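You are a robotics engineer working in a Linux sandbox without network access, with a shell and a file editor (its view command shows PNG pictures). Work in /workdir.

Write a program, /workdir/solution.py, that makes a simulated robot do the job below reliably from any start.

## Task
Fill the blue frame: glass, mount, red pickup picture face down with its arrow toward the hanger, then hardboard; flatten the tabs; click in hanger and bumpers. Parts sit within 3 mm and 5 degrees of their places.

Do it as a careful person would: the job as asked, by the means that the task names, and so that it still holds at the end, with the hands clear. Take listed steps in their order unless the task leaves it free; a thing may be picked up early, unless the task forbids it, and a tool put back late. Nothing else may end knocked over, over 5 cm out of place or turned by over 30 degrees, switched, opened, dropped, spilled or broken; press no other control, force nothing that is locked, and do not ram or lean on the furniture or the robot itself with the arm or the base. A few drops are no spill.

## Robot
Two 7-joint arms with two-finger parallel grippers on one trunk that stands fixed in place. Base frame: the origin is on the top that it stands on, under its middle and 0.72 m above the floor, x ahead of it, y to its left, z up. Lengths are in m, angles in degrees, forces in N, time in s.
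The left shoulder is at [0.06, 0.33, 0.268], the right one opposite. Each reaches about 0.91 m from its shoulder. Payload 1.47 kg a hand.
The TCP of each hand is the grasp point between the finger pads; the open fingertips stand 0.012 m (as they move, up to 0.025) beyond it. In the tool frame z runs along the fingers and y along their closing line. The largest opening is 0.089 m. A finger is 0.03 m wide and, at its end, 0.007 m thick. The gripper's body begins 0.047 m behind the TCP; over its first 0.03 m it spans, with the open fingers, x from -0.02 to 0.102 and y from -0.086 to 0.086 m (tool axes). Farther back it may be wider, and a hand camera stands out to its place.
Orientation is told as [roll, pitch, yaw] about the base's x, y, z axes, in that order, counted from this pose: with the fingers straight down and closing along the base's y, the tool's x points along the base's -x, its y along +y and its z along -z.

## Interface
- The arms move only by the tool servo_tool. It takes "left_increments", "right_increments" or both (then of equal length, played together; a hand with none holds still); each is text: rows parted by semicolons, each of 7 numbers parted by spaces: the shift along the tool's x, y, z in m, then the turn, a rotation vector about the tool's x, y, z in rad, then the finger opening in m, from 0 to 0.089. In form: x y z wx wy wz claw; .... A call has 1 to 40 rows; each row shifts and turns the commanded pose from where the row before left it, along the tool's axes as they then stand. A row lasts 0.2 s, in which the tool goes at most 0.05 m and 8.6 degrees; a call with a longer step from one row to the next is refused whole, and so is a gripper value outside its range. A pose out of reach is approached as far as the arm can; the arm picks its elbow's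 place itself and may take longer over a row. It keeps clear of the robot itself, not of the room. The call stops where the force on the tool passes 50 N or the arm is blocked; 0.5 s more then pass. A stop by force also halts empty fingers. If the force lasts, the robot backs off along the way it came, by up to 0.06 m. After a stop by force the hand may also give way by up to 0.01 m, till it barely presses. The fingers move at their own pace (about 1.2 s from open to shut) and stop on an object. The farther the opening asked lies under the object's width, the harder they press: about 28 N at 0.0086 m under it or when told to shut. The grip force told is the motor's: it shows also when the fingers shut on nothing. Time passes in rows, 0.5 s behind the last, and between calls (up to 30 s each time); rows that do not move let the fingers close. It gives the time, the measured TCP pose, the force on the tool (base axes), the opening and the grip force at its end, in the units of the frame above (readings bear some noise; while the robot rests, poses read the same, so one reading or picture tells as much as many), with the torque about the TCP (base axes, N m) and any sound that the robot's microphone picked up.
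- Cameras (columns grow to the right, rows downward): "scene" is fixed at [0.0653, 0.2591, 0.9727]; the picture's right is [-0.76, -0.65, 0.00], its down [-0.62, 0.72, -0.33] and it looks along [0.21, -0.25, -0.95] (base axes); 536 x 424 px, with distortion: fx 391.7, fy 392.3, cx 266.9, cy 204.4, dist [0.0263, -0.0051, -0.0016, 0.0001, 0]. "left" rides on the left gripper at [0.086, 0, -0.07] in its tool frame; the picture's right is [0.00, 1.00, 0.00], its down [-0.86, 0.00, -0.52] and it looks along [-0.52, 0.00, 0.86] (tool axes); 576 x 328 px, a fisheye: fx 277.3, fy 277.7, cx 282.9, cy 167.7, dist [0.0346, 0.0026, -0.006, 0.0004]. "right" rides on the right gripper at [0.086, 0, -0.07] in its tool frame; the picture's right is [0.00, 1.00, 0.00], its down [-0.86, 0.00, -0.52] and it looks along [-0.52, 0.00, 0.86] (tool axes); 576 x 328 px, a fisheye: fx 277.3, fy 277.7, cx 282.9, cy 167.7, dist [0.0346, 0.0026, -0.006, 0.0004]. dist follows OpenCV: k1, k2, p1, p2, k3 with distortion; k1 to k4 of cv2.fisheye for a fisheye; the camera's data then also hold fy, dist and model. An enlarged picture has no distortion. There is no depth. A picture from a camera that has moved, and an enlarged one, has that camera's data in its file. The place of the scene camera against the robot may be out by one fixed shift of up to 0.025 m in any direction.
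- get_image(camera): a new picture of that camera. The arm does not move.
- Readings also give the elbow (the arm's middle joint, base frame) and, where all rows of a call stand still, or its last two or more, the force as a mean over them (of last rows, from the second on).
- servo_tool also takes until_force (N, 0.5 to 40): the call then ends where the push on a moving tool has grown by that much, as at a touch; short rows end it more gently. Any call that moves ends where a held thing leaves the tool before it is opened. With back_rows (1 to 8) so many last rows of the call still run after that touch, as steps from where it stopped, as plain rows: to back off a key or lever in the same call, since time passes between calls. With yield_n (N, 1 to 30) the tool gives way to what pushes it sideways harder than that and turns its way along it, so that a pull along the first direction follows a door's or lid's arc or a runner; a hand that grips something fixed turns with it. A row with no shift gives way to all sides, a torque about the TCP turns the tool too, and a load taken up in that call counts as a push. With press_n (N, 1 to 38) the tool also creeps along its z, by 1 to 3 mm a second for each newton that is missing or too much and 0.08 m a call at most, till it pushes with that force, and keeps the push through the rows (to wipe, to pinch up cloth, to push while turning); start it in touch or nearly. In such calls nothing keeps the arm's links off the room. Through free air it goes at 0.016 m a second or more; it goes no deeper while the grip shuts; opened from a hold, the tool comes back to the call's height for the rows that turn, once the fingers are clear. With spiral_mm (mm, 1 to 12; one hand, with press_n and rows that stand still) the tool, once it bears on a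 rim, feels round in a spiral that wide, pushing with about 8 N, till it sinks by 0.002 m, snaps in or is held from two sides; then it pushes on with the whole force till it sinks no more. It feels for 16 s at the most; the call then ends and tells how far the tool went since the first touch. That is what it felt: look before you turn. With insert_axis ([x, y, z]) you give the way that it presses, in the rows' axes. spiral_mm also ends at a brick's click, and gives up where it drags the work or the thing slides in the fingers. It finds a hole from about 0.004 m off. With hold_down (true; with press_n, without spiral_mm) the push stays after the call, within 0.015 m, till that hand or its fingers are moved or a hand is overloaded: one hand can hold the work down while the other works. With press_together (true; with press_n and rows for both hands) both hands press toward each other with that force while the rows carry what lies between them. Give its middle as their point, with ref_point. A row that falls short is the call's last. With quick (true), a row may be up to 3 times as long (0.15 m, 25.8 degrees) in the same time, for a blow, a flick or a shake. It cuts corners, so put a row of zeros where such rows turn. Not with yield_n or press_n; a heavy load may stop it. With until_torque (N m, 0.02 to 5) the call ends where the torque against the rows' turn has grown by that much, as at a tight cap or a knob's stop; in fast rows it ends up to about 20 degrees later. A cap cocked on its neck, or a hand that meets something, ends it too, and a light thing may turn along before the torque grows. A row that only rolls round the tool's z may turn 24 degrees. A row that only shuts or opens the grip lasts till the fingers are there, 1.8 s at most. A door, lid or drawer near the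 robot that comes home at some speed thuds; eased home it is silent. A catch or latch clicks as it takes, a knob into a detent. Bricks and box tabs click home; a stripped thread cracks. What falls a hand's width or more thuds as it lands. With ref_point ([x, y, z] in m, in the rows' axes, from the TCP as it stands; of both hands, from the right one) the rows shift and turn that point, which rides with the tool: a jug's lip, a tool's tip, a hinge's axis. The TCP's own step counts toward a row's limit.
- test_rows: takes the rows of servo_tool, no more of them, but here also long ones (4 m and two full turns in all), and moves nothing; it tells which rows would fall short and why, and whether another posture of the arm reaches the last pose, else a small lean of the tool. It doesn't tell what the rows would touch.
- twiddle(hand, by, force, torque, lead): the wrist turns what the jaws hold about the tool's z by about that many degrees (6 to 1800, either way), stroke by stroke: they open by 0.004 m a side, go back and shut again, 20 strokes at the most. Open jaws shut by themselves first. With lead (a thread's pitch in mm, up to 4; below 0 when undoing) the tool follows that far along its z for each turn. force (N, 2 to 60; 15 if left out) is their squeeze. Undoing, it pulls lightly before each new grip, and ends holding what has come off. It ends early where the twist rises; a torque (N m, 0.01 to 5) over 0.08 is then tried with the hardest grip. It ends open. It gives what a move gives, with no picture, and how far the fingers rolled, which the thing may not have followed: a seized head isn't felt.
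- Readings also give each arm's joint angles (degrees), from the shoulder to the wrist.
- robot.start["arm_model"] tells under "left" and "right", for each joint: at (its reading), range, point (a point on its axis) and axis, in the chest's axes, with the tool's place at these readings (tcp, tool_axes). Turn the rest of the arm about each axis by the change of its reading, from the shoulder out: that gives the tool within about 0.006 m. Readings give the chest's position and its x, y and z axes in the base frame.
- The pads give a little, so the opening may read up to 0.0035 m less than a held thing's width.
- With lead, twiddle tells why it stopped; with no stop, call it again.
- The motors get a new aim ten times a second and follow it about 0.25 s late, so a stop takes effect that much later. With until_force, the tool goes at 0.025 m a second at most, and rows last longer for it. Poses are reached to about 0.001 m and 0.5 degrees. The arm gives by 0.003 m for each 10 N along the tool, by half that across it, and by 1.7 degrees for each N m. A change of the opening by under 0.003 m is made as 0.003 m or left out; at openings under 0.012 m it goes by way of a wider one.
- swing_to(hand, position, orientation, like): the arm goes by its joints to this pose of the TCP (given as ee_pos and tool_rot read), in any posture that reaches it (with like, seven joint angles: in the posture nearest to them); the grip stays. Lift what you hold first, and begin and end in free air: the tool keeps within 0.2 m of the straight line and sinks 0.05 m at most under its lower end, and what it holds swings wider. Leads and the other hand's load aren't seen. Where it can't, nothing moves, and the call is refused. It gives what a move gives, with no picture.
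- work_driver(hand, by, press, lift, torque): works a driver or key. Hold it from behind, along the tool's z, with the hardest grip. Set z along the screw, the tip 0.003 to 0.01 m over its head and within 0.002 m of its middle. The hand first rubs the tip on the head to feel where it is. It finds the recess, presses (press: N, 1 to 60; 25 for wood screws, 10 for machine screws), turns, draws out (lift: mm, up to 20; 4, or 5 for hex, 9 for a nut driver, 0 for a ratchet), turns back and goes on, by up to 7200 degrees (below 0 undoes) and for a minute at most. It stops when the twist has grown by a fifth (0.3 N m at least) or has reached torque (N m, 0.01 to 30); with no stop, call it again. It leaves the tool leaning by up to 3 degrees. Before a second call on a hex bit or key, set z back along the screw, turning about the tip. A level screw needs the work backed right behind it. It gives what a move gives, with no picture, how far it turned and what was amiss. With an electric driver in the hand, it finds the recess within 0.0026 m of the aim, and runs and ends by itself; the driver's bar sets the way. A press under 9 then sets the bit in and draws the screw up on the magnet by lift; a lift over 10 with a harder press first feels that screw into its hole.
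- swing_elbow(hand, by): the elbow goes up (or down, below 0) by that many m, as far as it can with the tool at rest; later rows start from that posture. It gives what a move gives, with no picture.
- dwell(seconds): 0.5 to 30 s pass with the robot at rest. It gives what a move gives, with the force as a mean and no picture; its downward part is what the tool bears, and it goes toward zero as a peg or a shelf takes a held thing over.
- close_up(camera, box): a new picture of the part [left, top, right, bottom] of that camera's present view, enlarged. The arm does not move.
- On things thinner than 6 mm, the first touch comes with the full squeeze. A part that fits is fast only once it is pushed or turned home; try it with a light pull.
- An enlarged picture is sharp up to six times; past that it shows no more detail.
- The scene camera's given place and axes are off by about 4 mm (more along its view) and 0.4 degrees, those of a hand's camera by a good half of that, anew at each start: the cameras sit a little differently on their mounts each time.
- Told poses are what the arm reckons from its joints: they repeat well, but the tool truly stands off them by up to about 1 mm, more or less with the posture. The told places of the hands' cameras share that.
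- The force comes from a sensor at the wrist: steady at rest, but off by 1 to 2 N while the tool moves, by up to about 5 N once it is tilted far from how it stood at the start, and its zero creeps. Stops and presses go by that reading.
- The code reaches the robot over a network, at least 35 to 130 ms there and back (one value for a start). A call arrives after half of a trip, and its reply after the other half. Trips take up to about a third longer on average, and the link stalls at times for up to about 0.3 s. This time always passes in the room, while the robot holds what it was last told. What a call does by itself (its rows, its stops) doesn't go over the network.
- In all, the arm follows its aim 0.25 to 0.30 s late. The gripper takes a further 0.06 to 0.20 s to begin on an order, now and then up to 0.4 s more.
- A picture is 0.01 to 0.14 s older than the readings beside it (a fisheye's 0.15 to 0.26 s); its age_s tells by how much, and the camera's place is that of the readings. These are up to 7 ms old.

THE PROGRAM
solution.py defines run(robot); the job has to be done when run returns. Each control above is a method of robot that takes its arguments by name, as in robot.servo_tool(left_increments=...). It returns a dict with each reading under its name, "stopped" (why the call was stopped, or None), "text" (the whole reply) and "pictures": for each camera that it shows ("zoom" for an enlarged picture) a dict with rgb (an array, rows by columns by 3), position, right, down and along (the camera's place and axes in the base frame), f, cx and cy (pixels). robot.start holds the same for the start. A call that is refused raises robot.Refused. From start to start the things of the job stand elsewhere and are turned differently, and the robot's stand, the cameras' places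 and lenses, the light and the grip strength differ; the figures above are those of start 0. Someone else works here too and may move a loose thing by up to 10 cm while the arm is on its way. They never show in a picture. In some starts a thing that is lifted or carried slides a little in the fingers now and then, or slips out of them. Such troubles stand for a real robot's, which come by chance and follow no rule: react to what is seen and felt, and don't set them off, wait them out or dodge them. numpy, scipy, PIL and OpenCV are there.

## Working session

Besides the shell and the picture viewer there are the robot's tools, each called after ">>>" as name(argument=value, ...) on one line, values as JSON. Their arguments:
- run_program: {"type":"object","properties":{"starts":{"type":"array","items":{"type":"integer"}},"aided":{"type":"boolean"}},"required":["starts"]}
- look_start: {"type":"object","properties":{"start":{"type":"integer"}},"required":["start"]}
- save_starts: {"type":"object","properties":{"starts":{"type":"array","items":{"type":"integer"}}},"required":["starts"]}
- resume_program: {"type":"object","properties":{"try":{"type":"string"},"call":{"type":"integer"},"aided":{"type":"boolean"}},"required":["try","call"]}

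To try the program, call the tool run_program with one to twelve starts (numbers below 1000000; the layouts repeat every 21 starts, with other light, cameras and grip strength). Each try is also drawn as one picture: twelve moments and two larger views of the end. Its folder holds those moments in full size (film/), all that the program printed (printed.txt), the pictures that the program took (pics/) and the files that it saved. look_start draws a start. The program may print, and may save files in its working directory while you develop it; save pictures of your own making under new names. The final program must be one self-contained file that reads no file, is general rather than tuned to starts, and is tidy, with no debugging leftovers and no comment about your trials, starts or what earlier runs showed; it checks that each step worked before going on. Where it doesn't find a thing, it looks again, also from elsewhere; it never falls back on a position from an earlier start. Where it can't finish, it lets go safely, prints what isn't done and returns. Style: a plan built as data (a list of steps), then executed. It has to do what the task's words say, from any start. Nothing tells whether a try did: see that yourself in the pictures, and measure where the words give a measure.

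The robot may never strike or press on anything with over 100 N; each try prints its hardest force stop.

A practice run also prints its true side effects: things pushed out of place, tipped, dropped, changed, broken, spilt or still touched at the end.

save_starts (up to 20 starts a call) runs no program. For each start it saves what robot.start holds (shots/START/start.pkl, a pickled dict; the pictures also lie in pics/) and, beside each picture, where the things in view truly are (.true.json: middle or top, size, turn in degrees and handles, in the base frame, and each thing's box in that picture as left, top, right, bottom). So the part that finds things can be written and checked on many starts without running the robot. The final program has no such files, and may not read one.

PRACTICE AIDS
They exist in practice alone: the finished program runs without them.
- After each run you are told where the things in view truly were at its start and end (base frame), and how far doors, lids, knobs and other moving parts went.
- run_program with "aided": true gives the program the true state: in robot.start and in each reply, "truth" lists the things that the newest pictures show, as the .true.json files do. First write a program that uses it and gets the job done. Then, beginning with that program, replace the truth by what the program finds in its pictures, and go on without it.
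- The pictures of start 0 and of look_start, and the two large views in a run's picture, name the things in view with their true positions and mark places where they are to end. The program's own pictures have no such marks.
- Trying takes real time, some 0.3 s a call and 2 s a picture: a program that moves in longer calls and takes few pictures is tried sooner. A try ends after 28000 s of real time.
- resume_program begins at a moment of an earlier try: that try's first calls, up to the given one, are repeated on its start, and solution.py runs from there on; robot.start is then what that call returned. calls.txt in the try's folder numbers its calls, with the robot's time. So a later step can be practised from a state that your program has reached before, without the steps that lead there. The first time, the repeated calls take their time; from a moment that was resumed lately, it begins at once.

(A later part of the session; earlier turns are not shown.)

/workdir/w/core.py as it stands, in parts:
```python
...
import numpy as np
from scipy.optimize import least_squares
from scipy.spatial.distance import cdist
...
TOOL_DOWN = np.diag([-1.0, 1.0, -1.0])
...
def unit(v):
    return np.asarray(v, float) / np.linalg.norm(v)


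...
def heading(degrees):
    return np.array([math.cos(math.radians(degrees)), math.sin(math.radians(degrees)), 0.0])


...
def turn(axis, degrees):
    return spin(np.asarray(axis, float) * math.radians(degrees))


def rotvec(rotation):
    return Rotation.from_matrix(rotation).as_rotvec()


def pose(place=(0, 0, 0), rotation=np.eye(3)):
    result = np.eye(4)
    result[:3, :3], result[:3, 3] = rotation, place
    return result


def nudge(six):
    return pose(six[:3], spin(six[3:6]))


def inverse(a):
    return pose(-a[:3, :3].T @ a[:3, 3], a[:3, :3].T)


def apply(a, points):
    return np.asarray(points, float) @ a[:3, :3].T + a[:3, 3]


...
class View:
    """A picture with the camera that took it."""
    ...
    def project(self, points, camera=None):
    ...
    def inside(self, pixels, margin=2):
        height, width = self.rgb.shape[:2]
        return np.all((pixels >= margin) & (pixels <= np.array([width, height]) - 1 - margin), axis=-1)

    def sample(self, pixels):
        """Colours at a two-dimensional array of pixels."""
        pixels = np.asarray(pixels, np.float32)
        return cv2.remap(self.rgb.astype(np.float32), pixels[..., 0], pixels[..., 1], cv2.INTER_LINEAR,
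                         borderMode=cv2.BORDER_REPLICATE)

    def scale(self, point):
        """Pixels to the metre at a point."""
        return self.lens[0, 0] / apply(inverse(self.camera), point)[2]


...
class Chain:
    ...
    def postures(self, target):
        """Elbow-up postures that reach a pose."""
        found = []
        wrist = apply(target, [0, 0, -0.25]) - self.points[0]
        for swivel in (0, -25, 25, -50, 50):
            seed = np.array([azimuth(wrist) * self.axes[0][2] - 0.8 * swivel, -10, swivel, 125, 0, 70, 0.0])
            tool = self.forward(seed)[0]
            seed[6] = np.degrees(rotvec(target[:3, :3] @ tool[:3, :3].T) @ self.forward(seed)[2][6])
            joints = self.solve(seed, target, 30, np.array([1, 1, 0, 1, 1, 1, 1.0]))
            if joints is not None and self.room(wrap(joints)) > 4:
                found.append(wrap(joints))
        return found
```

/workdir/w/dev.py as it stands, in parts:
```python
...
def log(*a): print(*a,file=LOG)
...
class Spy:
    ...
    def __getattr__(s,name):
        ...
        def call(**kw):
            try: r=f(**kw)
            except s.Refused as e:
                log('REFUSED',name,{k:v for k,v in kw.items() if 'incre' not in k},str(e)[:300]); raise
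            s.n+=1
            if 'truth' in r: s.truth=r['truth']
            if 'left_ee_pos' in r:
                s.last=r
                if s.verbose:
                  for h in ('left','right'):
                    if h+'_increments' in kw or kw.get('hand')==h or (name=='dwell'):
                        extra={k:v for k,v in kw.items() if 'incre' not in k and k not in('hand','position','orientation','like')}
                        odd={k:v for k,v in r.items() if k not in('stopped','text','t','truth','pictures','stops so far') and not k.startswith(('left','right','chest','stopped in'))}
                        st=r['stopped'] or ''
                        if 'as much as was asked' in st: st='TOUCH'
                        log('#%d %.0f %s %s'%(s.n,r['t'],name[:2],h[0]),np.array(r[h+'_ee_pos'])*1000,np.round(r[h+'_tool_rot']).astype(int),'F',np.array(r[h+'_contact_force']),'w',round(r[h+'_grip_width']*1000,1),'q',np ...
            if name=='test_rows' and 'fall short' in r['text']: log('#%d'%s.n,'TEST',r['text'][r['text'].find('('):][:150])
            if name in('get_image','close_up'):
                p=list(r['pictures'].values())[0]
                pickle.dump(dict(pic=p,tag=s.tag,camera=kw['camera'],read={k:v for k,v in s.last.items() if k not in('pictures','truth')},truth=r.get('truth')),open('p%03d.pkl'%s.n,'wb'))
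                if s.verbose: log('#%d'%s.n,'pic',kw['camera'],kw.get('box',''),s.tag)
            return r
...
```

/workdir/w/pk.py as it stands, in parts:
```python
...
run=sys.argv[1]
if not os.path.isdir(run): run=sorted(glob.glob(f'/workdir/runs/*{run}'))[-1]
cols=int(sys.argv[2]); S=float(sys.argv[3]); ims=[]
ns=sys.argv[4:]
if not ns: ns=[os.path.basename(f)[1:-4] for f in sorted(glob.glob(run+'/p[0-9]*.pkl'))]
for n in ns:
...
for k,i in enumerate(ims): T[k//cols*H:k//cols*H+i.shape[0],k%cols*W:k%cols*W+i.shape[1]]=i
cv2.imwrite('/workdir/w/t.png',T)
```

>>> run_program(starts=[11,16,17,19,23,26], aided=true)

```text
start 11: the program ran to its end; ended at 106 s after 73 calls; force stops 0; side effects: none; picture: runs/019_start11/film.png
truly, at the start (base frame, m): blue frame middle [0.333, -0.037, 0.011], turned -89.0 degrees; glass pane middle [0.332, 0.285, 0.069], turned 90.0 degrees; window mount middle [0.294, 0.285, 0.069], turned 90.0 degrees; red pickup picture middle [0.256, 0.285, 0.069], turned 90.0 degrees; small hardboard back middle [0.218, 0.285, 0.069], turned 90.0 degrees; wall bumper middle [0.42, -0.268, 0.008], turned 75.0 degrees; wall bumper middle [0.215, -0.082, 0.01], turned -76.0 degrees; wall bumper middle [0.35, -0.323, 0.008], turned 151.0 degrees; wall bumper middle [0.209, 0.09, 0.01], turned 50.0 degrees; brass hanger middle [0.255, -0.25, 0.016], turned 139.0 degrees; far right steel tab middle [0.402, -0.086, 0.025], turned to 100.0 degrees (shut 0.0, open 100.0); left steel tab middle [0.332, 0.056, 0.027], turned to 100.0 degrees (shut 0.0, open 100.0); near left steel tab middle [0.265, 0.012, 0.027], turned to 100.0 degrees (shut 0.0, open 100.0)
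truly, at the end (base frame, m): blue frame middle [0.333, -0.037, 0.011], turned -89.0 degrees; glass pane middle [0.332, 0.285, 0.069], turned 90.0 degrees; window mount middle [0.294, 0.285, 0.069], turned 90.0 degrees; red pickup picture middle [0.256, 0.285, 0.069], turned 90.0 degrees; small hardboard back middle [0.218, 0.285, 0.069], turned 90.0 degrees; wall bumper middle [0.42, -0.268, 0.008], turned 75.0 degrees; wall bumper middle [0.215, -0.082, 0.01], turned -76.0 degrees; wall bumper middle [0.35, -0.323, 0.008], turned 151.0 degrees; wall bumper middle [0.209, 0.09, 0.01], turned 50.0 degrees; brass hanger middle [0.255, -0.25, 0.016], turned 139.0 degrees; scrap tray middle [0.29, -0.5, 0.013], turned 90.0 degrees; right steel tab middle [0.335, -0.129, 0.025], turned to 100.0 degrees (shut 0.0, open 100.0); far right steel tab middle [0.402, -0.086, 0.025], turned to 100.0 degrees (shut 0.0, open 100.0)
truly, parts that move: far right steel tab turns from 0 (shut) to 100 (open) degrees: 100 at the start, 100 to 100 on the way, 100 at the end; left steel tab turns from 0 (shut) to 100 (open) degrees: 100 at the start, 100 to 100 on the way, 100 at the end; near left steel tab turns from 0 (shut) to 100 (open) degrees: 100 at the start, 100 to 100 on the way, 100 at the end; far left steel tab turns from 0 (shut) to 100 (open) degrees: 100 at the start, 100 to 100 on the way, 100 at the end; near right steel tab turns from 0 (shut) to 100 (open) degrees: 100 at the start, 100 to 100 on the way, 100 at the end; right steel tab turns from 0 (shut) to 100 (open) degrees: 100 at the start, 100 to 100 on the way, 100 at the end; spray bottle trigger turns from 0 (shut) to 20 (open) degrees: -0 at the start, -0 to -0 on the way, -0 at the end

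start 16: the program ran to its end; ended at 99 s after 70 calls; force stops 0; side effects: none; picture: runs/019_start16/film.png
truly, at the start (base frame, m): blue frame middle [0.295, 0.01, 0.011], turned 90.0 degrees; glass pane middle [0.332, 0.285, 0.069], turned 90.0 degrees; window mount middle [0.294, 0.285, 0.069], turned 90.0 degrees; red pickup picture middle [0.256, 0.285, 0.069], turned 90.0 degrees; small hardboard back middle [0.218, 0.285, 0.069], turned 90.0 degrees; wall bumper middle [0.385, -0.16, 0.008], turned -167.0 degrees; wall bumper middle [0.222, -0.266, 0.008], turned 142.0 degrees; wall bumper middle [0.396, 0.181, 0.008], turned 170.0 degrees; wall bumper middle [0.214, -0.203, 0.008], turned 68.0 degrees; brass hanger middle [0.421, 0.003, 0.006], turned -104.0 degrees; left steel tab middle [0.295, -0.083, 0.026], turned to 100.0 degrees (shut 0.0, open 100.0); right steel tab middle [0.295, 0.103, 0.026], turned to 100.0 degrees (shut 0.0, open 100.0); far left steel tab middle [0.227, -0.04, 0.026], turned to 100.0 degrees (shut 0.0, open 100.0); far right steel tab middle [0.227, 0.06, 0.026], turned to 100.0 degrees (shut 0.0, open 100.0)
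truly, at the end (base frame, m): blue frame middle [0.295, 0.01, 0.011], turned 90.0 degrees; glass pane middle [0.332, 0.285, 0.069], turned 90.0 degrees; window mount middle [0.294, 0.285, 0.069], turned 90.0 degrees; red pickup picture middle [0.256, 0.285, 0.069], turned 90.0 degrees; small hardboard back middle [0.218, 0.285, 0.069], turned 90.0 degrees; wall bumper middle [0.385, -0.16, 0.008], turned -167.0 degrees; wall bumper middle [0.222, -0.266, 0.008], turned 142.0 degrees; wall bumper middle [0.396, 0.181, 0.008], turned 170.0 degrees; wall bumper middle [0.214, -0.203, 0.008], turned 68.0 degrees; brass hanger middle [0.421, 0.003, 0.006], turned -104.0 degrees; scrap tray middle [0.29, -0.5, 0.013], turned 90.0 degrees; right steel tab middle [0.295, 0.103, 0.026], turned to 100.0 degrees (shut 0.0, open 100.0); left steel tab middle [0.295, -0.083, 0.026], turned to 100.0 degrees (shut 0.0, open 100.0)
truly, parts that move: left steel tab turns from 0 (shut) to 100 (open) degrees: 100 at the start, 100 to 100 on the way, 100 at the end; right steel tab turns from 0 (shut) to 100 (open) degrees: 100 at the start, 100 to 100 on the way, 100 at the end; far left steel tab turns from 0 (shut) to 100 (open) degrees: 100 at the start, 100 to 100 on the way, 100 at the end; far right steel tab turns from 0 (shut) to 100 (open) degrees: 100 at the start, 100 to 100 on the way, 100 at the end; near right steel tab turns from 0 (shut) to 100 (open) degrees: 100 at the start, 100 to 100 on the way, 100 at the end; near left steel tab turns from 0 (shut) to 100 (open) degrees: 100 at the start, 100 to 100 on the way, 100 at the end

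start 17: the program ran to its end; ended at 115 s after 73 calls; force stops 0; side effects: none; picture: runs/019_start17/film.png
truly, at the start (base frame, m): blue frame middle [0.295, 0.01, 0.011], turned 90.0 degrees; glass pane middle [0.332, 0.285, 0.069], turned 90.0 degrees; window mount middle [0.294, 0.285, 0.069], turned 90.0 degrees; red pickup picture middle [0.256, 0.285, 0.069], turned 90.0 degrees; small hardboard back middle [0.218, 0.285, 0.069], turned 90.0 degrees; wall bumper middle [0.213, -0.376, 0.008], turned 101.0 degrees; wall bumper middle [0.189, -0.156, 0.008], turned 7.0 degrees; wall bumper middle [0.268, -0.354, 0.008], turned 39.0 degrees; wall bumper middle [0.081, 0.001, 0.008], turned 94.0 degrees; brass hanger middle [0.12, -0.044, 0.006], turned -173.0 degrees; right steel tab middle [0.295, 0.103, 0.026], turned to 100.0 degrees (shut 0.0, open 100.0); left steel tab middle [0.295, -0.083, 0.026], turned to 100.0 degrees (shut 0.0, open 100.0); far left steel tab middle [0.227, -0.04, 0.026], turned to 100.0 degrees (shut 0.0, open 100.0); far right steel tab middle [0.227, 0.06, 0.026], turned to 100.0 degrees (shut 0.0, open 100.0)
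truly, at the end (base frame, m): blue frame middle [0.295, 0.01, 0.011], turned 90.0 degrees; glass pane middle [0.332, 0.285, 0.069], turned 90.0 degrees; window mount middle [0.294, 0.285, 0.069], turned 90.0 degrees; red pickup picture middle [0.256, 0.285, 0.069], turned 90.0 degrees; small hardboard back middle [0.218, 0.285, 0.069], turned 90.0 degrees; wall bumper middle [0.213, -0.376, 0.008], turned 101.0 degrees; wall bumper middle [0.189, -0.156, 0.008], turned 7.0 degrees; wall bumper middle [0.268, -0.354, 0.008], turned 39.0 degrees; wall bumper middle [0.081, 0.001, 0.008], turned 94.0 degrees; brass hanger middle [0.12, -0.044, 0.006], turned -173.0 degrees; scrap tray middle [0.29, -0.5, 0.013], turned 90.0 degrees; right steel tab middle [0.295, 0.103, 0.026], turned to 100.0 degrees (shut 0.0, open 100.0); left steel tab middle [0.295, -0.083, 0.026], turned to 100.0 degrees (shut 0.0, open 100.0)
truly, parts that move: right steel tab turns from 0 (shut) to 100 (open) degrees: 100 at the start, 100 to 100 on the way, 100 at the end; left steel tab turns from 0 (shut) to 100 (open) degrees: 100 at the start, 100 to 100 on the way, 100 at the end; far left steel tab turns from 0 (shut) to 100 (open) degrees: 100 at the start, 100 to 100 on the way, 100 at the end; far right steel tab turns from 0 (shut) to 100 (open) degrees: 100 at the start, 100 to 100 on the way, 100 at the end; near right steel tab turns from 0 (shut) to 100 (open) degrees: 100 at the start, 100 to 100 on the way, 100 at the end; near left steel tab turns from 0 (shut) to 100 (open) degrees: 100 at the start, 100 to 100 on the way, 100 at the end

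start 19: the program ran to its end; ended at 99 s after 72 calls; force stops 0; side effects: none; picture: runs/019_start19/film.png
truly, at the start (base frame, m): blue frame middle [0.26, 0.056, 0.011], turned 3.0 degrees; glass pane middle [0.332, 0.285, 0.069], turned 90.0 degrees; window mount middle [0.294, 0.285, 0.069], turned 90.0 degrees; red pickup picture middle [0.256, 0.285, 0.069], turned 90.0 degrees; small hardboard back middle [0.218, 0.285, 0.069], turned 90.0 degrees; wall bumper middle [0.297, -0.141, 0.008], turned 12.0 degrees; wall bumper middle [0.287, -0.337, 0.008], turned 87.0 degrees; wall bumper middle [0.413, -0.155, 0.008], turned -22.0 degrees; wall bumper middle [0.412, -0.279, 0.008], turned 132.0 degrees; brass hanger middle [0.206, -0.301, 0.006], turned 19.0 degrees; far right steel tab middle [0.306, 0.126, 0.026], turned to 100.0 degrees (shut 0.0, open 100.0); near right steel tab middle [0.313, -0.009, 0.026], turned to 100.0 degrees (shut 0.0, open 100.0); far left steel tab middle [0.206, 0.122, 0.026], turned to 100.0 degrees (shut 0.0, open 100.0); near left steel tab middle [0.213, -0.014, 0.026], turned to 100.0 degrees (shut 0.0, open 100.0); left steel tab middle [0.167, 0.052, 0.026], turned to 100.0 degrees (shut 0.0, open 100.0)
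truly, at the end (base frame, m): blue frame middle [0.26, 0.056, 0.011], turned 3.0 degrees; glass pane middle [0.332, 0.285, 0.069], turned 90.0 degrees; window mount middle [0.294, 0.285, 0.069], turned 90.0 degrees; red pickup picture middle [0.256, 0.285, 0.069], turned 90.0 degrees; small hardboard back middle [0.218, 0.285, 0.069], turned 90.0 degrees; wall bumper middle [0.297, -0.141, 0.008], turned 12.0 degrees; wall bumper middle [0.287, -0.337, 0.008], turned 87.0 degrees; wall bumper middle [0.413, -0.155, 0.008], turned -22.0 degrees; wall bumper middle [0.412, -0.279, 0.008], turned 132.0 degrees; brass hanger middle [0.206, -0.301, 0.006], turned 19.0 degrees; scrap tray middle [0.29, -0.5, 0.013], turned 90.0 degrees; far right steel tab middle [0.306, 0.126, 0.026], turned to 100.0 degrees (shut 0.0, open 100.0)
truly, parts that move: far right steel tab turns from 0 (shut) to 100 (open) degrees: 100 at the start, 100 to 100 on the way, 100 at the end; near right steel tab turns from 0 (shut) to 100 (open) degrees: 100 at the start, 100 to 100 on the way, 100 at the end; far left steel tab turns from 0 (shut) to 100 (open) degrees: 100 at the start, 100 to 100 on the way, 100 at the end; near left steel tab turns from 0 (shut) to 100 (open) degrees: 100 at the start, 100 to 100 on the way, 100 at the end; left steel tab turns from 0 (shut) to 100 (open) degrees: 100 at the start, 100 to 100 on the way, 100 at the end; right steel tab turns from 0 (shut) to 100 (open) degrees: 100 at the start, 100 to 100 on the way, 100 at the end

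start 23: the program ran to its end; ended at 99 s after 69 calls; force stops 0; side effects: none; picture: runs/019_start23/film.png
truly, at the start (base frame, m): blue frame middle [0.262, 0.029, 0.011], turned 111.0 degrees; glass pane middle [0.332, 0.285, 0.069], turned 90.0 degrees; window mount middle [0.294, 0.285, 0.069], turned 90.0 degrees; red pickup picture middle [0.256, 0.285, 0.069], turned 90.0 degrees; small hardboard back middle [0.218, 0.285, 0.069], turned 90.0 degrees; wall bumper middle [0.433, -0.1, 0.008], turned 128.0 degrees; wall bumper middle [0.42, -0.19, 0.008], turned 145.0 degrees; wall bumper middle [0.384, -0.212, 0.008], turned 21.0 degrees; wall bumper middle [0.361, -0.306, 0.008], turned 119.0 degrees; brass hanger middle [0.252, -0.34, 0.006], turned -45.0 degrees; left steel tab middle [0.296, -0.058, 0.026], turned to 100.0 degrees (shut 0.0, open 100.0); near right steel tab middle [0.307, 0.1, 0.026], turned to 100.0 degrees (shut 0.0, open 100.0); far left steel tab middle [0.217, -0.042, 0.026], turned to 100.0 degrees (shut 0.0, open 100.0); right steel tab middle [0.228, 0.115, 0.026], turned to 100.0 degrees (shut 0.0, open 100.0); far right steel tab middle [0.181, 0.051, 0.026], turned to 100.0 degrees (shut 0.0, open 100.0)
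truly, at the end (base frame, m): blue frame middle [0.262, 0.029, 0.011], turned 111.0 degrees; glass pane middle [0.332, 0.285, 0.069], turned 90.0 degrees; window mount middle [0.294, 0.285, 0.069], turned 90.0 degrees; red pickup picture middle [0.256, 0.285, 0.069], turned 90.0 degrees; small hardboard back middle [0.218, 0.285, 0.069], turned 90.0 degrees; wall bumper middle [0.433, -0.1, 0.008], turned 128.0 degrees; wall bumper middle [0.42, -0.19, 0.008], turned 145.0 degrees; wall bumper middle [0.384, -0.212, 0.008], turned 21.0 degrees; wall bumper middle [0.361, -0.306, 0.008], turned 119.0 degrees; brass hanger middle [0.252, -0.34, 0.006], turned -45.0 degrees; scrap tray middle [0.29, -0.5, 0.013], turned 90.0 degrees; right steel tab middle [0.228, 0.115, 0.026], turned to 100.0 degrees (shut 0.0, open 100.0)
truly, parts that move: left steel tab turns from 0 (shut) to 100 (open) degrees: 100 at the start, 100 to 100 on the way, 100 at the end; near right steel tab turns from 0 (shut) to 100 (open) degrees: 100 at the start, 100 to 100 on the way, 100 at the end; far left steel tab turns from 0 (shut) to 100 (open) degrees: 100 at the start, 100 to 100 on the way, 100 at the end; right steel tab turns from 0 (shut) to 100 (open) degrees: 100 at the start, 100 to 100 on the way, 100 at the end; far right steel tab turns from 0 (shut) to 100 (open) degrees: 100 at the start, 100 to 100 on the way, 100 at the end; near left steel tab turns from 0 (shut) to 100 (open) degrees: 100 at the start, 100 to 100 on the way, 100 at the end; spray bottle trigger turns from 0 (shut) to 20 (open) degrees: -0 at the start, -0 to -0 on the way, -0 at the end

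start 26: the program ran to its end; ended at 98 s after 72 calls; force stops 0; side effects: none; picture: runs/019_start26/film.png
truly, at the start (base frame, m): blue frame middle [0.265, 0.025, 0.011], turned -179.0 degrees; glass pane middle [0.332, 0.285, 0.069], turned 90.0 degrees; window mount middle [0.294, 0.285, 0.069], turned 90.0 degrees; red pickup picture middle [0.256, 0.285, 0.069], turned 90.0 degrees; small hardboard back middle [0.218, 0.285, 0.069], turned 90.0 degrees; wall bumper middle [0.417, 0.054, 0.008], turned -155.0 degrees; wall bumper middle [0.306, -0.314, 0.008], turned 97.0 degrees; wall bumper middle [0.42, -0.028, 0.008], turned -13.0 degrees; wall bumper middle [0.389, -0.173, 0.008], turned -114.0 degrees; brass hanger middle [0.255, -0.325, 0.006], turned -58.0 degrees; far left steel tab middle [0.316, -0.042, 0.026], turned to 100.0 degrees (shut 0.0, open 100.0); far right steel tab middle [0.216, -0.043, 0.026], turned to 100.0 degrees (shut 0.0, open 100.0); near left steel tab middle [0.315, 0.094, 0.026], turned to 100.0 degrees (shut 0.0, open 100.0); near right steel tab middle [0.215, 0.092, 0.026], turned to 100.0 degrees (shut 0.0, open 100.0); right steel tab middle [0.173, 0.024, 0.026], turned to 100.0 degrees (shut 0.0, open 100.0); scrap tray middle [0.29, -0.5, 0.013], turned 90.0 degrees
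truly, at the end (base frame, m): blue frame middle [0.265, 0.025, 0.011], turned -179.0 degrees; glass pane middle [0.332, 0.285, 0.069], turned 90.0 degrees; window mount middle [0.294, 0.285, 0.069], turned 90.0 degrees; red pickup picture middle [0.256, 0.285, 0.069], turned 90.0 degrees; small hardboard back middle [0.218, 0.285, 0.069], turned 90.0 degrees; wall bumper middle [0.417, 0.054, 0.008], turned -155.0 degrees; wall bumper middle [0.306, -0.314, 0.008], turned 97.0 degrees; wall bumper middle [0.42, -0.028, 0.008], turned -13.0 degrees; wall bumper middle [0.389, -0.173, 0.008], turned -114.0 degrees; brass hanger middle [0.255, -0.325, 0.006], turned -58.0 degrees; scrap tray middle [0.29, -0.5, 0.013], turned 90.0 degrees; near left steel tab middle [0.315, 0.094, 0.026], turned to 100.0 degrees (shut 0.0, open 100.0)
truly, parts that move: far left steel tab turns from 0 (shut) to 100 (open) degrees: 100 at the start, 100 to 100 on the way, 100 at the end; far right steel tab turns from 0 (shut) to 100 (open) degrees: 100 at the start, 100 to 100 on the way, 100 at the end; near left steel tab turns from 0 (shut) to 100 (open) degrees: 100 at the start, 100 to 100 on the way, 100 at the end; near right steel tab turns from 0 (shut) to 100 (open) degrees: 100 at the start, 100 to 100 on the way, 100 at the end; right steel tab turns from 0 (shut) to 100 (open) degrees: 100 at the start, 100 to 100 on the way, 100 at the end; left steel tab turns from 0 (shut) to 100 (open) degrees: 100 at the start, 100 to 100 on the way, 100 at the end
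```

```bash
cd /workdir; sed -i 's/for swivel in (0, -25, 25, -50, 50):/for swivel in (0, 20, -20):/' w/core.py; sed -i 's/^from scipy.optimize import least_squares/from scipy.ndimage import gaussian_filter1d, maximum_filter1d\nfrom scipy.optimize import least_squares/' w/core.py
cat > w/see.py <<'E'


# --------------------------------------------------------------------------- shapes and their edges
class Shape:
    """Upright convex prisms, each (outline, low, high), with points along their edges."""

    def __init__(self, spacing, *prisms):
        self.solids, rows = [], []
        for outline, low, high in prisms:
            following = np.roll(outline, -1, axis=0)
            sides = [unit([b[1] - a[1], a[0] - b[0], 0]) for a, b in zip(outline, following)]
            self.solids.append((np.array([*sides, Z, -Z]), np.r_[np.sum(np.array(sides)[:, :2] * outline, 1), high, -low]))
            for k, (a, b) in enumerate(zip(outline, following)):
                for start, end, neighbour, sharp in (((*a, high), (*b, high), Z, True), ((*a, low), (*b, low), -Z, True),
                                                     ((*a, low), (*a, high), sides[k - 1], len(outline) == 4)):
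                    run = np.subtract(end, start)
                    count = math.ceil(np.linalg.norm(run) / spacing)
                    rows += [[*(start + run * (i + 0.5) / count), *(run / count), *sides[k], *neighbour, sharp]
                             for i in range(count)]
        self.points, self.runs, self.face, self.neighbour, self.sharp = np.hsplit(np.array(rows), [3, 6, 9, 12])

    def hides(self, points, eye):
        hidden = np.zeros(len(points), bool)
        for normals, offsets in self.solids:
            slope = (eye - points) @ normals.T + 1e-12
            cross = (offsets - 5e-5 - points @ normals.T) / slope
            hidden |= np.where(slope < 0, cross, 0).max(1) < np.where(slope > 0, cross, 1).min(1)
        return hidden

    def edges(self, at, view, blockers=()):
        """The edge points that show in a view, and the piece of edge that each stands for."""
        eye = apply(inverse(at), view.eye)
        one, two = (np.sum(normals * (eye - self.points), 1) > 0 for normals in (self.face, self.neighbour))
        shown = (one ^ two) | (one & two & (self.sharp[:, 0] > 0))
        shown[shown] = ~self.hides(self.points[shown], eye)
        points, runs = apply(at, self.points[shown]), self.runs[shown] @ at[:3, :3].T
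        keep = view.inside(view.project(points), 4)
        for shape, place in blockers:
            keep &= ~shape.hides(apply(inverse(place), points), apply(inverse(place), view.eye))
        return points[keep], runs[keep]


def slab(length, width, low, high, x=0.0):
    return np.array([[-1, -1], [1, -1], [1, 1], [-1, 1]]) * [length / 2, width / 2] + [x, 0], low, high


def rod(radius, low, high, x=0.0, sides=32):
    return np.array([heading(360 * k / sides)[:2] * radius + [x, 0] for k in range(sides)]), low, high


def edge_profiles(view, pixels, along, reach):
    """How clearly an edge (0 to 1) runs along `along`, at half pixels up to `reach` across it."""
    across = along[:, ::-1] * [1, -1]
    grid = pixels[:, None] + across[:, None] * np.arange(-reach, reach + 0.1, 0.5)[:, None]
    colours = np.mean([view.sample(grid + along[:, None] * side) for side in (-2, -1, 0, 1, 2)], axis=0)
    change = np.linalg.norm(gaussian_filter1d(np.log(colours + 20), 1.6, axis=1, order=1), axis=2)
    return change / (maximum_filter1d(change, 9, axis=1) + 0.012)


def fit(shape, views, start, leeway, axes=None, blockers=()):
    """Moves a shape till its edges lie on edges in the views; gives its pose and the share that does.

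    `leeway` holds the likely shifts (m) and turns (degrees) about the given axes."""
    axes = pose(start[:3, 3]) if axes is None else axes
    twists = np.diag(np.r_[leeway[:3], np.radians(leeway[3:])])[np.array(leeway) > 0]
    size, chance = len(twists), np.random.default_rng(0)

    def moved(amounts):
        return axes @ nudge(amounts @ twists) @ inverse(axes) @ start
    amounts, share = np.zeros(size), 0.0
    for spread in (1.0, 0.3, 0.08):
        at, seen = moved(amounts), []
        for view in views:
            points, runs = shape.edges(at, view, blockers)
            if len(points) < 4:
                continue
            pixels = view.project(points)
            along = view.project(points + runs / 2) - view.project(points - runs / 2)
            length = np.linalg.norm(along, axis=1) + 1e-9
            along /= length[:, None]
            shifts = [view.project(apply(moved(amounts + 0.01 * one) @ inverse(at), points)) - pixels for one in np.eye(size)]
            seen.append((view, pixels, along, length / view.scale(at[:3, 3]), 100 * np.sum(shifts * (along[:, ::-1] * [1, -1]), 2)))
        if not seen:
            return start, 0.0
        slopes, weights = np.hstack([s[4] for s in seen]), np.hstack([s[3] for s in seen])
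        reach = int(min(120, 6 + 2.5 * spread * np.linalg.norm(slopes, axis=0).max()))
        table = np.vstack([edge_profiles(*s[:3], reach) for s in seen])
        middle, scatter = np.zeros(size), np.eye(size) * spread
        for _ in range(12):
            blur = np.median(np.linalg.norm(scatter @ slopes, axis=0)) * 0.35
            soft = maximum_filter1d(table, 1 + 2 * int(blur), axis=1)
            tries = middle + chance.standard_normal((150 * size, size)) @ scatter
            columns = np.clip(np.rint(2 * (tries @ slopes + reach)).astype(int), 0, table.shape[1] - 1)
            shares = soft[np.arange(len(table)), columns] @ weights / weights.sum()
            order = np.argsort(0.004 * np.sum((amounts + tries) ** 2, 1) - shares)[:15 * size]
            middle, share = tries[order].mean(0), shares[order[0]]
            scatter = np.linalg.cholesky(np.atleast_2d(np.cov(tries[order].T)) * 1.3 + 1e-8 * np.eye(size)).T
        amounts = amounts + middle
    return moved(amounts), share


def flattened(view, plane, half, pitch):
    """The view laid onto the x-y plane of a pose (rows along y), and which of it is in the picture."""
    x, y = np.meshgrid(*(np.arange(-round(h / pitch), round(h / pitch) + 1) * pitch for h in half))
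    points = apply(plane, np.dstack([x, y, 0 * x]))
    pixels = view.project(points)
    ahead = apply(inverse(view.camera), points)
    return view.sample(pixels), view.inside(pixels) & (ahead[..., 2] > 0.3 * np.linalg.norm(ahead, axis=2)), points


def blueness(colours):
    return (colours[..., 2] - colours[..., 0]) / (colours[..., 2] + colours[..., 0] + 25)


# --------------------------------------------------------------------------- the frame
# The frame's pose has its origin in the middle of its upper side and its y toward the hanger.
FRAME_HALF = np.array([0.113, 0.088])
RECESS_HALF = np.array([0.0915, 0.0665])
RECESS_DEPTH = 0.0095
FRAME_HEIGHT = 0.02
HOLES = np.array([[0.101, 0.076, 0], [-0.101, 0.076, 0], [-0.101, -0.076, 0], [0.101, -0.076, 0],
                  [0.016, 0.077, 0], [-0.016, 0.077, 0]])
HOLE_RADII = [0.00245] * 4 + [0.00205] * 2
BENCH = pose([0.27, 0, 0])


def spot_frame(views, around=BENCH, half=(0.35, 0.6)):
    """The frame's rough pose, either way round, from the ring of blue that it makes; or None."""
    votes, count = 0, 0
    for view in views:
        colours, seen, points = flattened(view, pose([*around[:2, 3], FRAME_HEIGHT]), half, 0.002)
        votes, count = votes + seen * (blueness(colours) > 0.19), count + seen
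    blue = (votes / np.maximum(count, 1)).astype(np.float32)
    grid = np.dstack(np.meshgrid(*[np.arange(-80, 81) * 0.002] * 2))
    best = (0.3, None)
    for yaw in range(0, 180, 2):
        outside = (np.abs(grid @ turn(Z, yaw)[:2, :2]) - FRAME_HALF).max(2)
        ring, beside = (outside < 0) & (outside > -0.026), (np.abs(outside + 0.013) < 0.035) & (np.abs(outside + 0.013) > 0.017)
        match = cv2.filter2D(blue, -1, ring / ring.sum() - beside / beside.sum(), borderType=cv2.BORDER_CONSTANT)
        if match.max() > best[0]:
            best = match.max(), pose(points.reshape(-1, 3)[match.argmax()], turn(Z, yaw))
    return best[1]


def find_hole(view, frame, number, window=0.012):
    """The pixel in the middle of one of the frame's holes, or None."""
    pitch, radius = 0.0002, HOLE_RADII[number]
    colours, seen, points = flattened(view, frame @ pose(HOLES[number]), (window, window), pitch)
    wood = seen & (blueness(colours) > 0.15)
    if wood.mean() < 0.2:
        return None
    shade = colours[..., 2] / np.median(colours[..., 2][wood])
    count, labels, stats, _ = cv2.connectedComponentsWithStats((shade < 0.55).astype(np.uint8))
    for label in range(1, count):
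        spot = (labels == label).astype(np.uint8)
        near, wider = (cv2.dilate(spot, cv2.getStructuringElement(cv2.MORPH_ELLIPSE, (size, size))) > 0 for size in (11, 19))
        sizes = np.r_[stats[label, 2:4] / 2, math.sqrt(stats[label, 4] / math.pi)] * pitch / radius
        if np.abs(sizes - 1).max() < 0.25 and wood[wider & ~near].mean() > 0.85 and seen[near].all():
            rim, dark = np.median(shade[wider & ~near]), np.median(shade[spot > 0])
            weight = np.clip(((rim - shade) / (rim - dark) - 0.2) / 0.6, 0, 1) * near
            return view.project(np.tensordot(weight, points, 2) / weight.sum())
    return None


def find_holes(view, frame):
    """Sightings (view, number, pixel) of all open holes."""
    found = [(view, number, find_hole(view, frame, number)) for number in range(len(HOLES))]
    return [sighting for sighting in found if sighting[2] is not None]


def adjust(sightings, frame, correction=None):
    """The frame's pose that fits the sightings and the misfit in m; with a correction, the camera's too."""
    def unpack(x):
        return frame @ nudge(x[:6]), None if correction is None else correction @ nudge(x[6:])

    def misfit(x):
        at, camera = unpack(x)
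        return np.ravel([(view.project(apply(at, HOLES[number]), None if camera is None else view.told @ camera) - pixel)
                         / view.scale(frame[:3, 3]) for view, number, pixel in sightings])
    doubt = np.array([0.02, 0.02, 0.001, 0.008, 0.008, 0.2] if correction is None else
                     [0.02, 0.02, 0.004, 0.02, 0.02, 0.2] + [0.004] * 3 + [0.007] * 3)
    best = least_squares(lambda x: np.r_[misfit(x) / 0.00015, x / doubt], 0 * doubt, x_scale=doubt).x
    return *unpack(best), math.sqrt(np.mean(misfit(best) ** 2))
E
cat > w/off.py <<'E'
import glob,pickle,sys,os
for _f in ('core','arm','see')+tuple(os.environ.get('MORE','').split()): exec(compile(open(f'/workdir/w/{_f}.py').read(),_f,'exec'))
np.set_printoptions(precision=2, suppress=True, linewidth=200)
def rundir(run): return run if os.path.isdir(run) else sorted(glob.glob(f'/workdir/runs/*{run}'))[-1]
def load(run,n=None):
    out=[]
    for f in sorted(glob.glob(rundir(run)+'/p[0-9]*.pkl'),key=lambda f:int(os.path.basename(f)[1:-4])):
        k=int(os.path.basename(f)[1:-4])
        if n is not None and k not in n: continue
        d=pickle.load(open(f,'rb')); d['n']=k
        if d['camera']!='scene':
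            r=d['read']; h=d['camera']
            d['tool']=pose(r[h+'_ee_pos'],Rotation.from_euler('xyz',r[h+'_tool_rot'],degrees=True).as_matrix()@TOOL_DOWN)
        out.append(d)
    return out
def six(T): return np.r_[T[:3,3]*1000,np.degrees(rotvec(T[:3,:3]))]
def things(d):
    t=d['truth']; return (t['things'] if isinstance(t,dict) else t) or []
def known(P):
    k={}
    for d in P:
        for t in things(d): k[(t['name'],tuple(np.round(t['centre'],2)))]=t
    return list(k.values())
def draw(view,shape=None,at=None,blockers=(),size=None,G=.75):
    im=np.ascontiguousarray((255*(view.rgb[:,:,::-1]/255.)**G).astype(np.uint8))
    for s,a in (shape if isinstance(shape,list) else [(shape,at)] if shape else []):
        for p in view.project(s.edges(a,view,blockers)[0]): cv2.circle(im,tuple(np.round(p*16).astype(int)),16,(0,0,255),-1,cv2.LINE_AA,4)
    return im if size is None else cv2.resize(im,None,fx=size/im.shape[1],fy=size/im.shape[1],interpolation=cv2.INTER_AREA)
def tile(ims,cols,out='/workdir/w/t.png'):
    H=max(i.shape[0] for i in ims); W=max(i.shape[1] for i in ims); T=np.zeros((-(-len(ims)//cols)*H,cols*W,3),np.uint8)
    for k,i in enumerate(ims): T[k//cols*H:k//cols*H+i.shape[0],k%cols*W:k%cols*W+i.shape[1]]=i if i.ndim==3 else i[...,None]
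    cv2.imwrite(out,T)
DATA=['018_start0','018_start8']+['019_start%d'%s for s in (11,16,17,19,23,26)]
E
cat > w/a1.py <<'E'
exec(open('/workdir/w/off.py').read())
cal={}
for run in DATA:
    P=load(run); st=pickle.load(open(rundir(run)+'/start.pkl','rb'))
    fr=[t for t in known(P) if t['name']=='blue frame'][0]; T=pose(np.array(fr['centre'])+Z*0.009,turn(Z,fr['yaw']+180))
    t0=time.time(); F=spot_frame([View(p) for p in st['pictures'].values()]); print(run,'start spot',six(inverse(T)@F),'%.1fs'%(time.time()-t0))
    for side in ('left','right'):
        S=[]; cnt=[]
        for d in P:
            if d['tag']=='cal' and d['camera']==side:
                v=View(d['pic']); F=spot_frame([v],T,(0.25,0.25))
                opts=[(find_holes(v,f),f) for f in (F,F@pose(rotation=turn(Z,180)))]
                s,F=max(opts,key=lambda o:len(o[0])); S+=s; cnt.append([len(o[0]) for o in opts])
        F,C,rms=adjust(S,F,np.eye(4)); cal[run,side]=C
        print('  ',side,cnt,'frame',six(inverse(T)@F),'cam',six(C),'rms %.2f'%(rms*1000))
pickle.dump(cal,open('/workdir/w/cal.pkl','wb'))
E
python3 w/a1.py
```

```text
018_start0 start spot [  0.19 -11.     0.     0.     0.     3.  ] 1.2s
   left [[4, 6], [4, 6], [4, 6], [6, 4], [6, 4]] frame [ 0.25 -0.94 -0.94 -1.13  0.9  -0.06] cam [-4.83  0.13  3.88  0.38  1.35  0.06] rms 2.15
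   right [[6, 4], [6, 4], [6, 4], [5, 3], [6, 4]] frame [ 0.51 -0.64 -0.   -0.12 -0.07  0.05] cam [-3.05  3.66  0.87 -0.19  0.34 -0.3 ] rms 0.15
018_start8 start spot [  -1.59    1.57    0.     -0.     -0.   -180.  ] 1.2s
   left [[4, 6], [4, 6], [4, 6], [4, 6], [4, 6]] frame [ 0.48 -0.18 -0.45  0.04 -0.05 -0.39] cam [ 2.2  -1.4  -1.91  0.08  0.13  0.11] rms 0.10
   right [[4, 6], [4, 6], [4, 6], [3, 5], [3, 5]] frame [ 0.72  0.29  0.21  0.02  0.01 -0.09] cam [-1.8   0.16 -0.99  0.15  0.27 -0.37] rms 0.12
019_start11 start spot [-4.95  3.09  0.    0.    0.   -1.  ] 1.2s
   left [[6, 4], [6, 4], [6, 4], [6, 4], [6, 4]] frame [-0.24 -0.32  1.23  0.55 -0.37 -0.56] cam [ 3.37 -0.68 -4.1   0.    0.1   0.49] rms 0.21
   right [[6, 4], [6, 4], [6, 4], [6, 4], [6, 4]] frame [-0.1  -0.16  0.39  0.6  -0.43  0.32] cam [ 1.69  1.59 -0.49 -0.09  0.14 -0.41] rms 0.17
019_start16 start spot [   2.   -7.    0.   -0.   -0. -180.] 1.3s
   left [[4, 6], [4, 6], [4, 6], [4, 6], [4, 6]] frame [ 0.4  -0.31  0.23  0.01 -0.08 -0.55] cam [ 4.16  0.17  0.4   0.2  -0.57  0.33] rms 0.18
   right [[4, 6], [4, 6], [4, 6], [4, 6], [4, 6]] frame [ 0.03 -0.3   0.74 -0.01 -0.07 -0.01] cam [-2.41  1.34  1.18  0.04 -0.03 -0.14] rms 0.10
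019_start17 start spot [  -2.    1.    0.   -0.   -0. -180.] 1.3s
   left [[4, 6], [4, 6], [4, 6], [4, 6], [4, 6]] frame [ 0.06 -0.23  0.33 -0.06 -0.   -0.26] cam [ 4.81 -1.55  2.1   0.05 -0.21  0.23] rms 0.11
   right [[4, 6], [4, 6], [4, 6], [4, 6], [3, 5]] frame [-0.08 -0.63  0.25 -0.12 -0.   -0.18] cam [ 1.13  0.32 -3.11  0.09  0.1   0.04] rms 0.12
019_start19 start spot [ -2.42  -7.88   0.     0.     0.   177.  ] 1.1s
   left [[4, 6], [4, 6], [4, 6], [3, 5], [4, 6]] frame [-0.11 -0.41 -0.23 -0.03 -0.05 -0.71] cam [ 0.73 -2.02  6.04 -0.18 -0.15  0.19] rms 0.18
   right [[4, 6], [4, 6], [4, 6], [3, 5], [3, 3]] frame [ -9.92  10.44  91.39 -23.31 -28.01 -71.94] cam [  76.39 -135.26  -87.15  -33.87   -6.17   68.53] rms 50.74
019_start23 start spot [   9.12   -1.36    0.     -0.     -0.   -179.  ] 1.1s
   left [[4, 5], [4, 6], [4, 5], [3, 5], [2, 2]] frame [  2.31  -7.23 -70.63  -2.55 -21.73  -9.25] cam [  17.91 -144.77   45.85  -25.32   -1.75   13.57] rms 43.28
   right [[4, 6], [4, 6], [4, 6], [4, 6], [4, 6]] frame [ 0.6  -0.41  0.1   0.   -0.06  0.39] cam [-1.9   1.67 -1.25 -0.07  0.08  0.21] rms 0.15
019_start26 start spot [ 2.95 -3.05  0.    0.    0.   -1.  ] 1.1s
   left [[6, 4], [6, 4], [6, 4], [6, 4], [6, 4]] frame [ 0.71 -0.7  -1.32 -0.22 -0.04 -1.47] cam [ 3.87 -1.7   3.37 -0.06 -0.49  0.82] rms 0.31
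   right [[6, 4], [6, 4], [6, 4], [6, 4], [6, 4]] frame [ 1.49 -0.15  0.25 -0.   -0.12 -0.47] cam [-0.5   2.55 -3.35  0.12 -0.01 -0.1 ] rms 0.09
```

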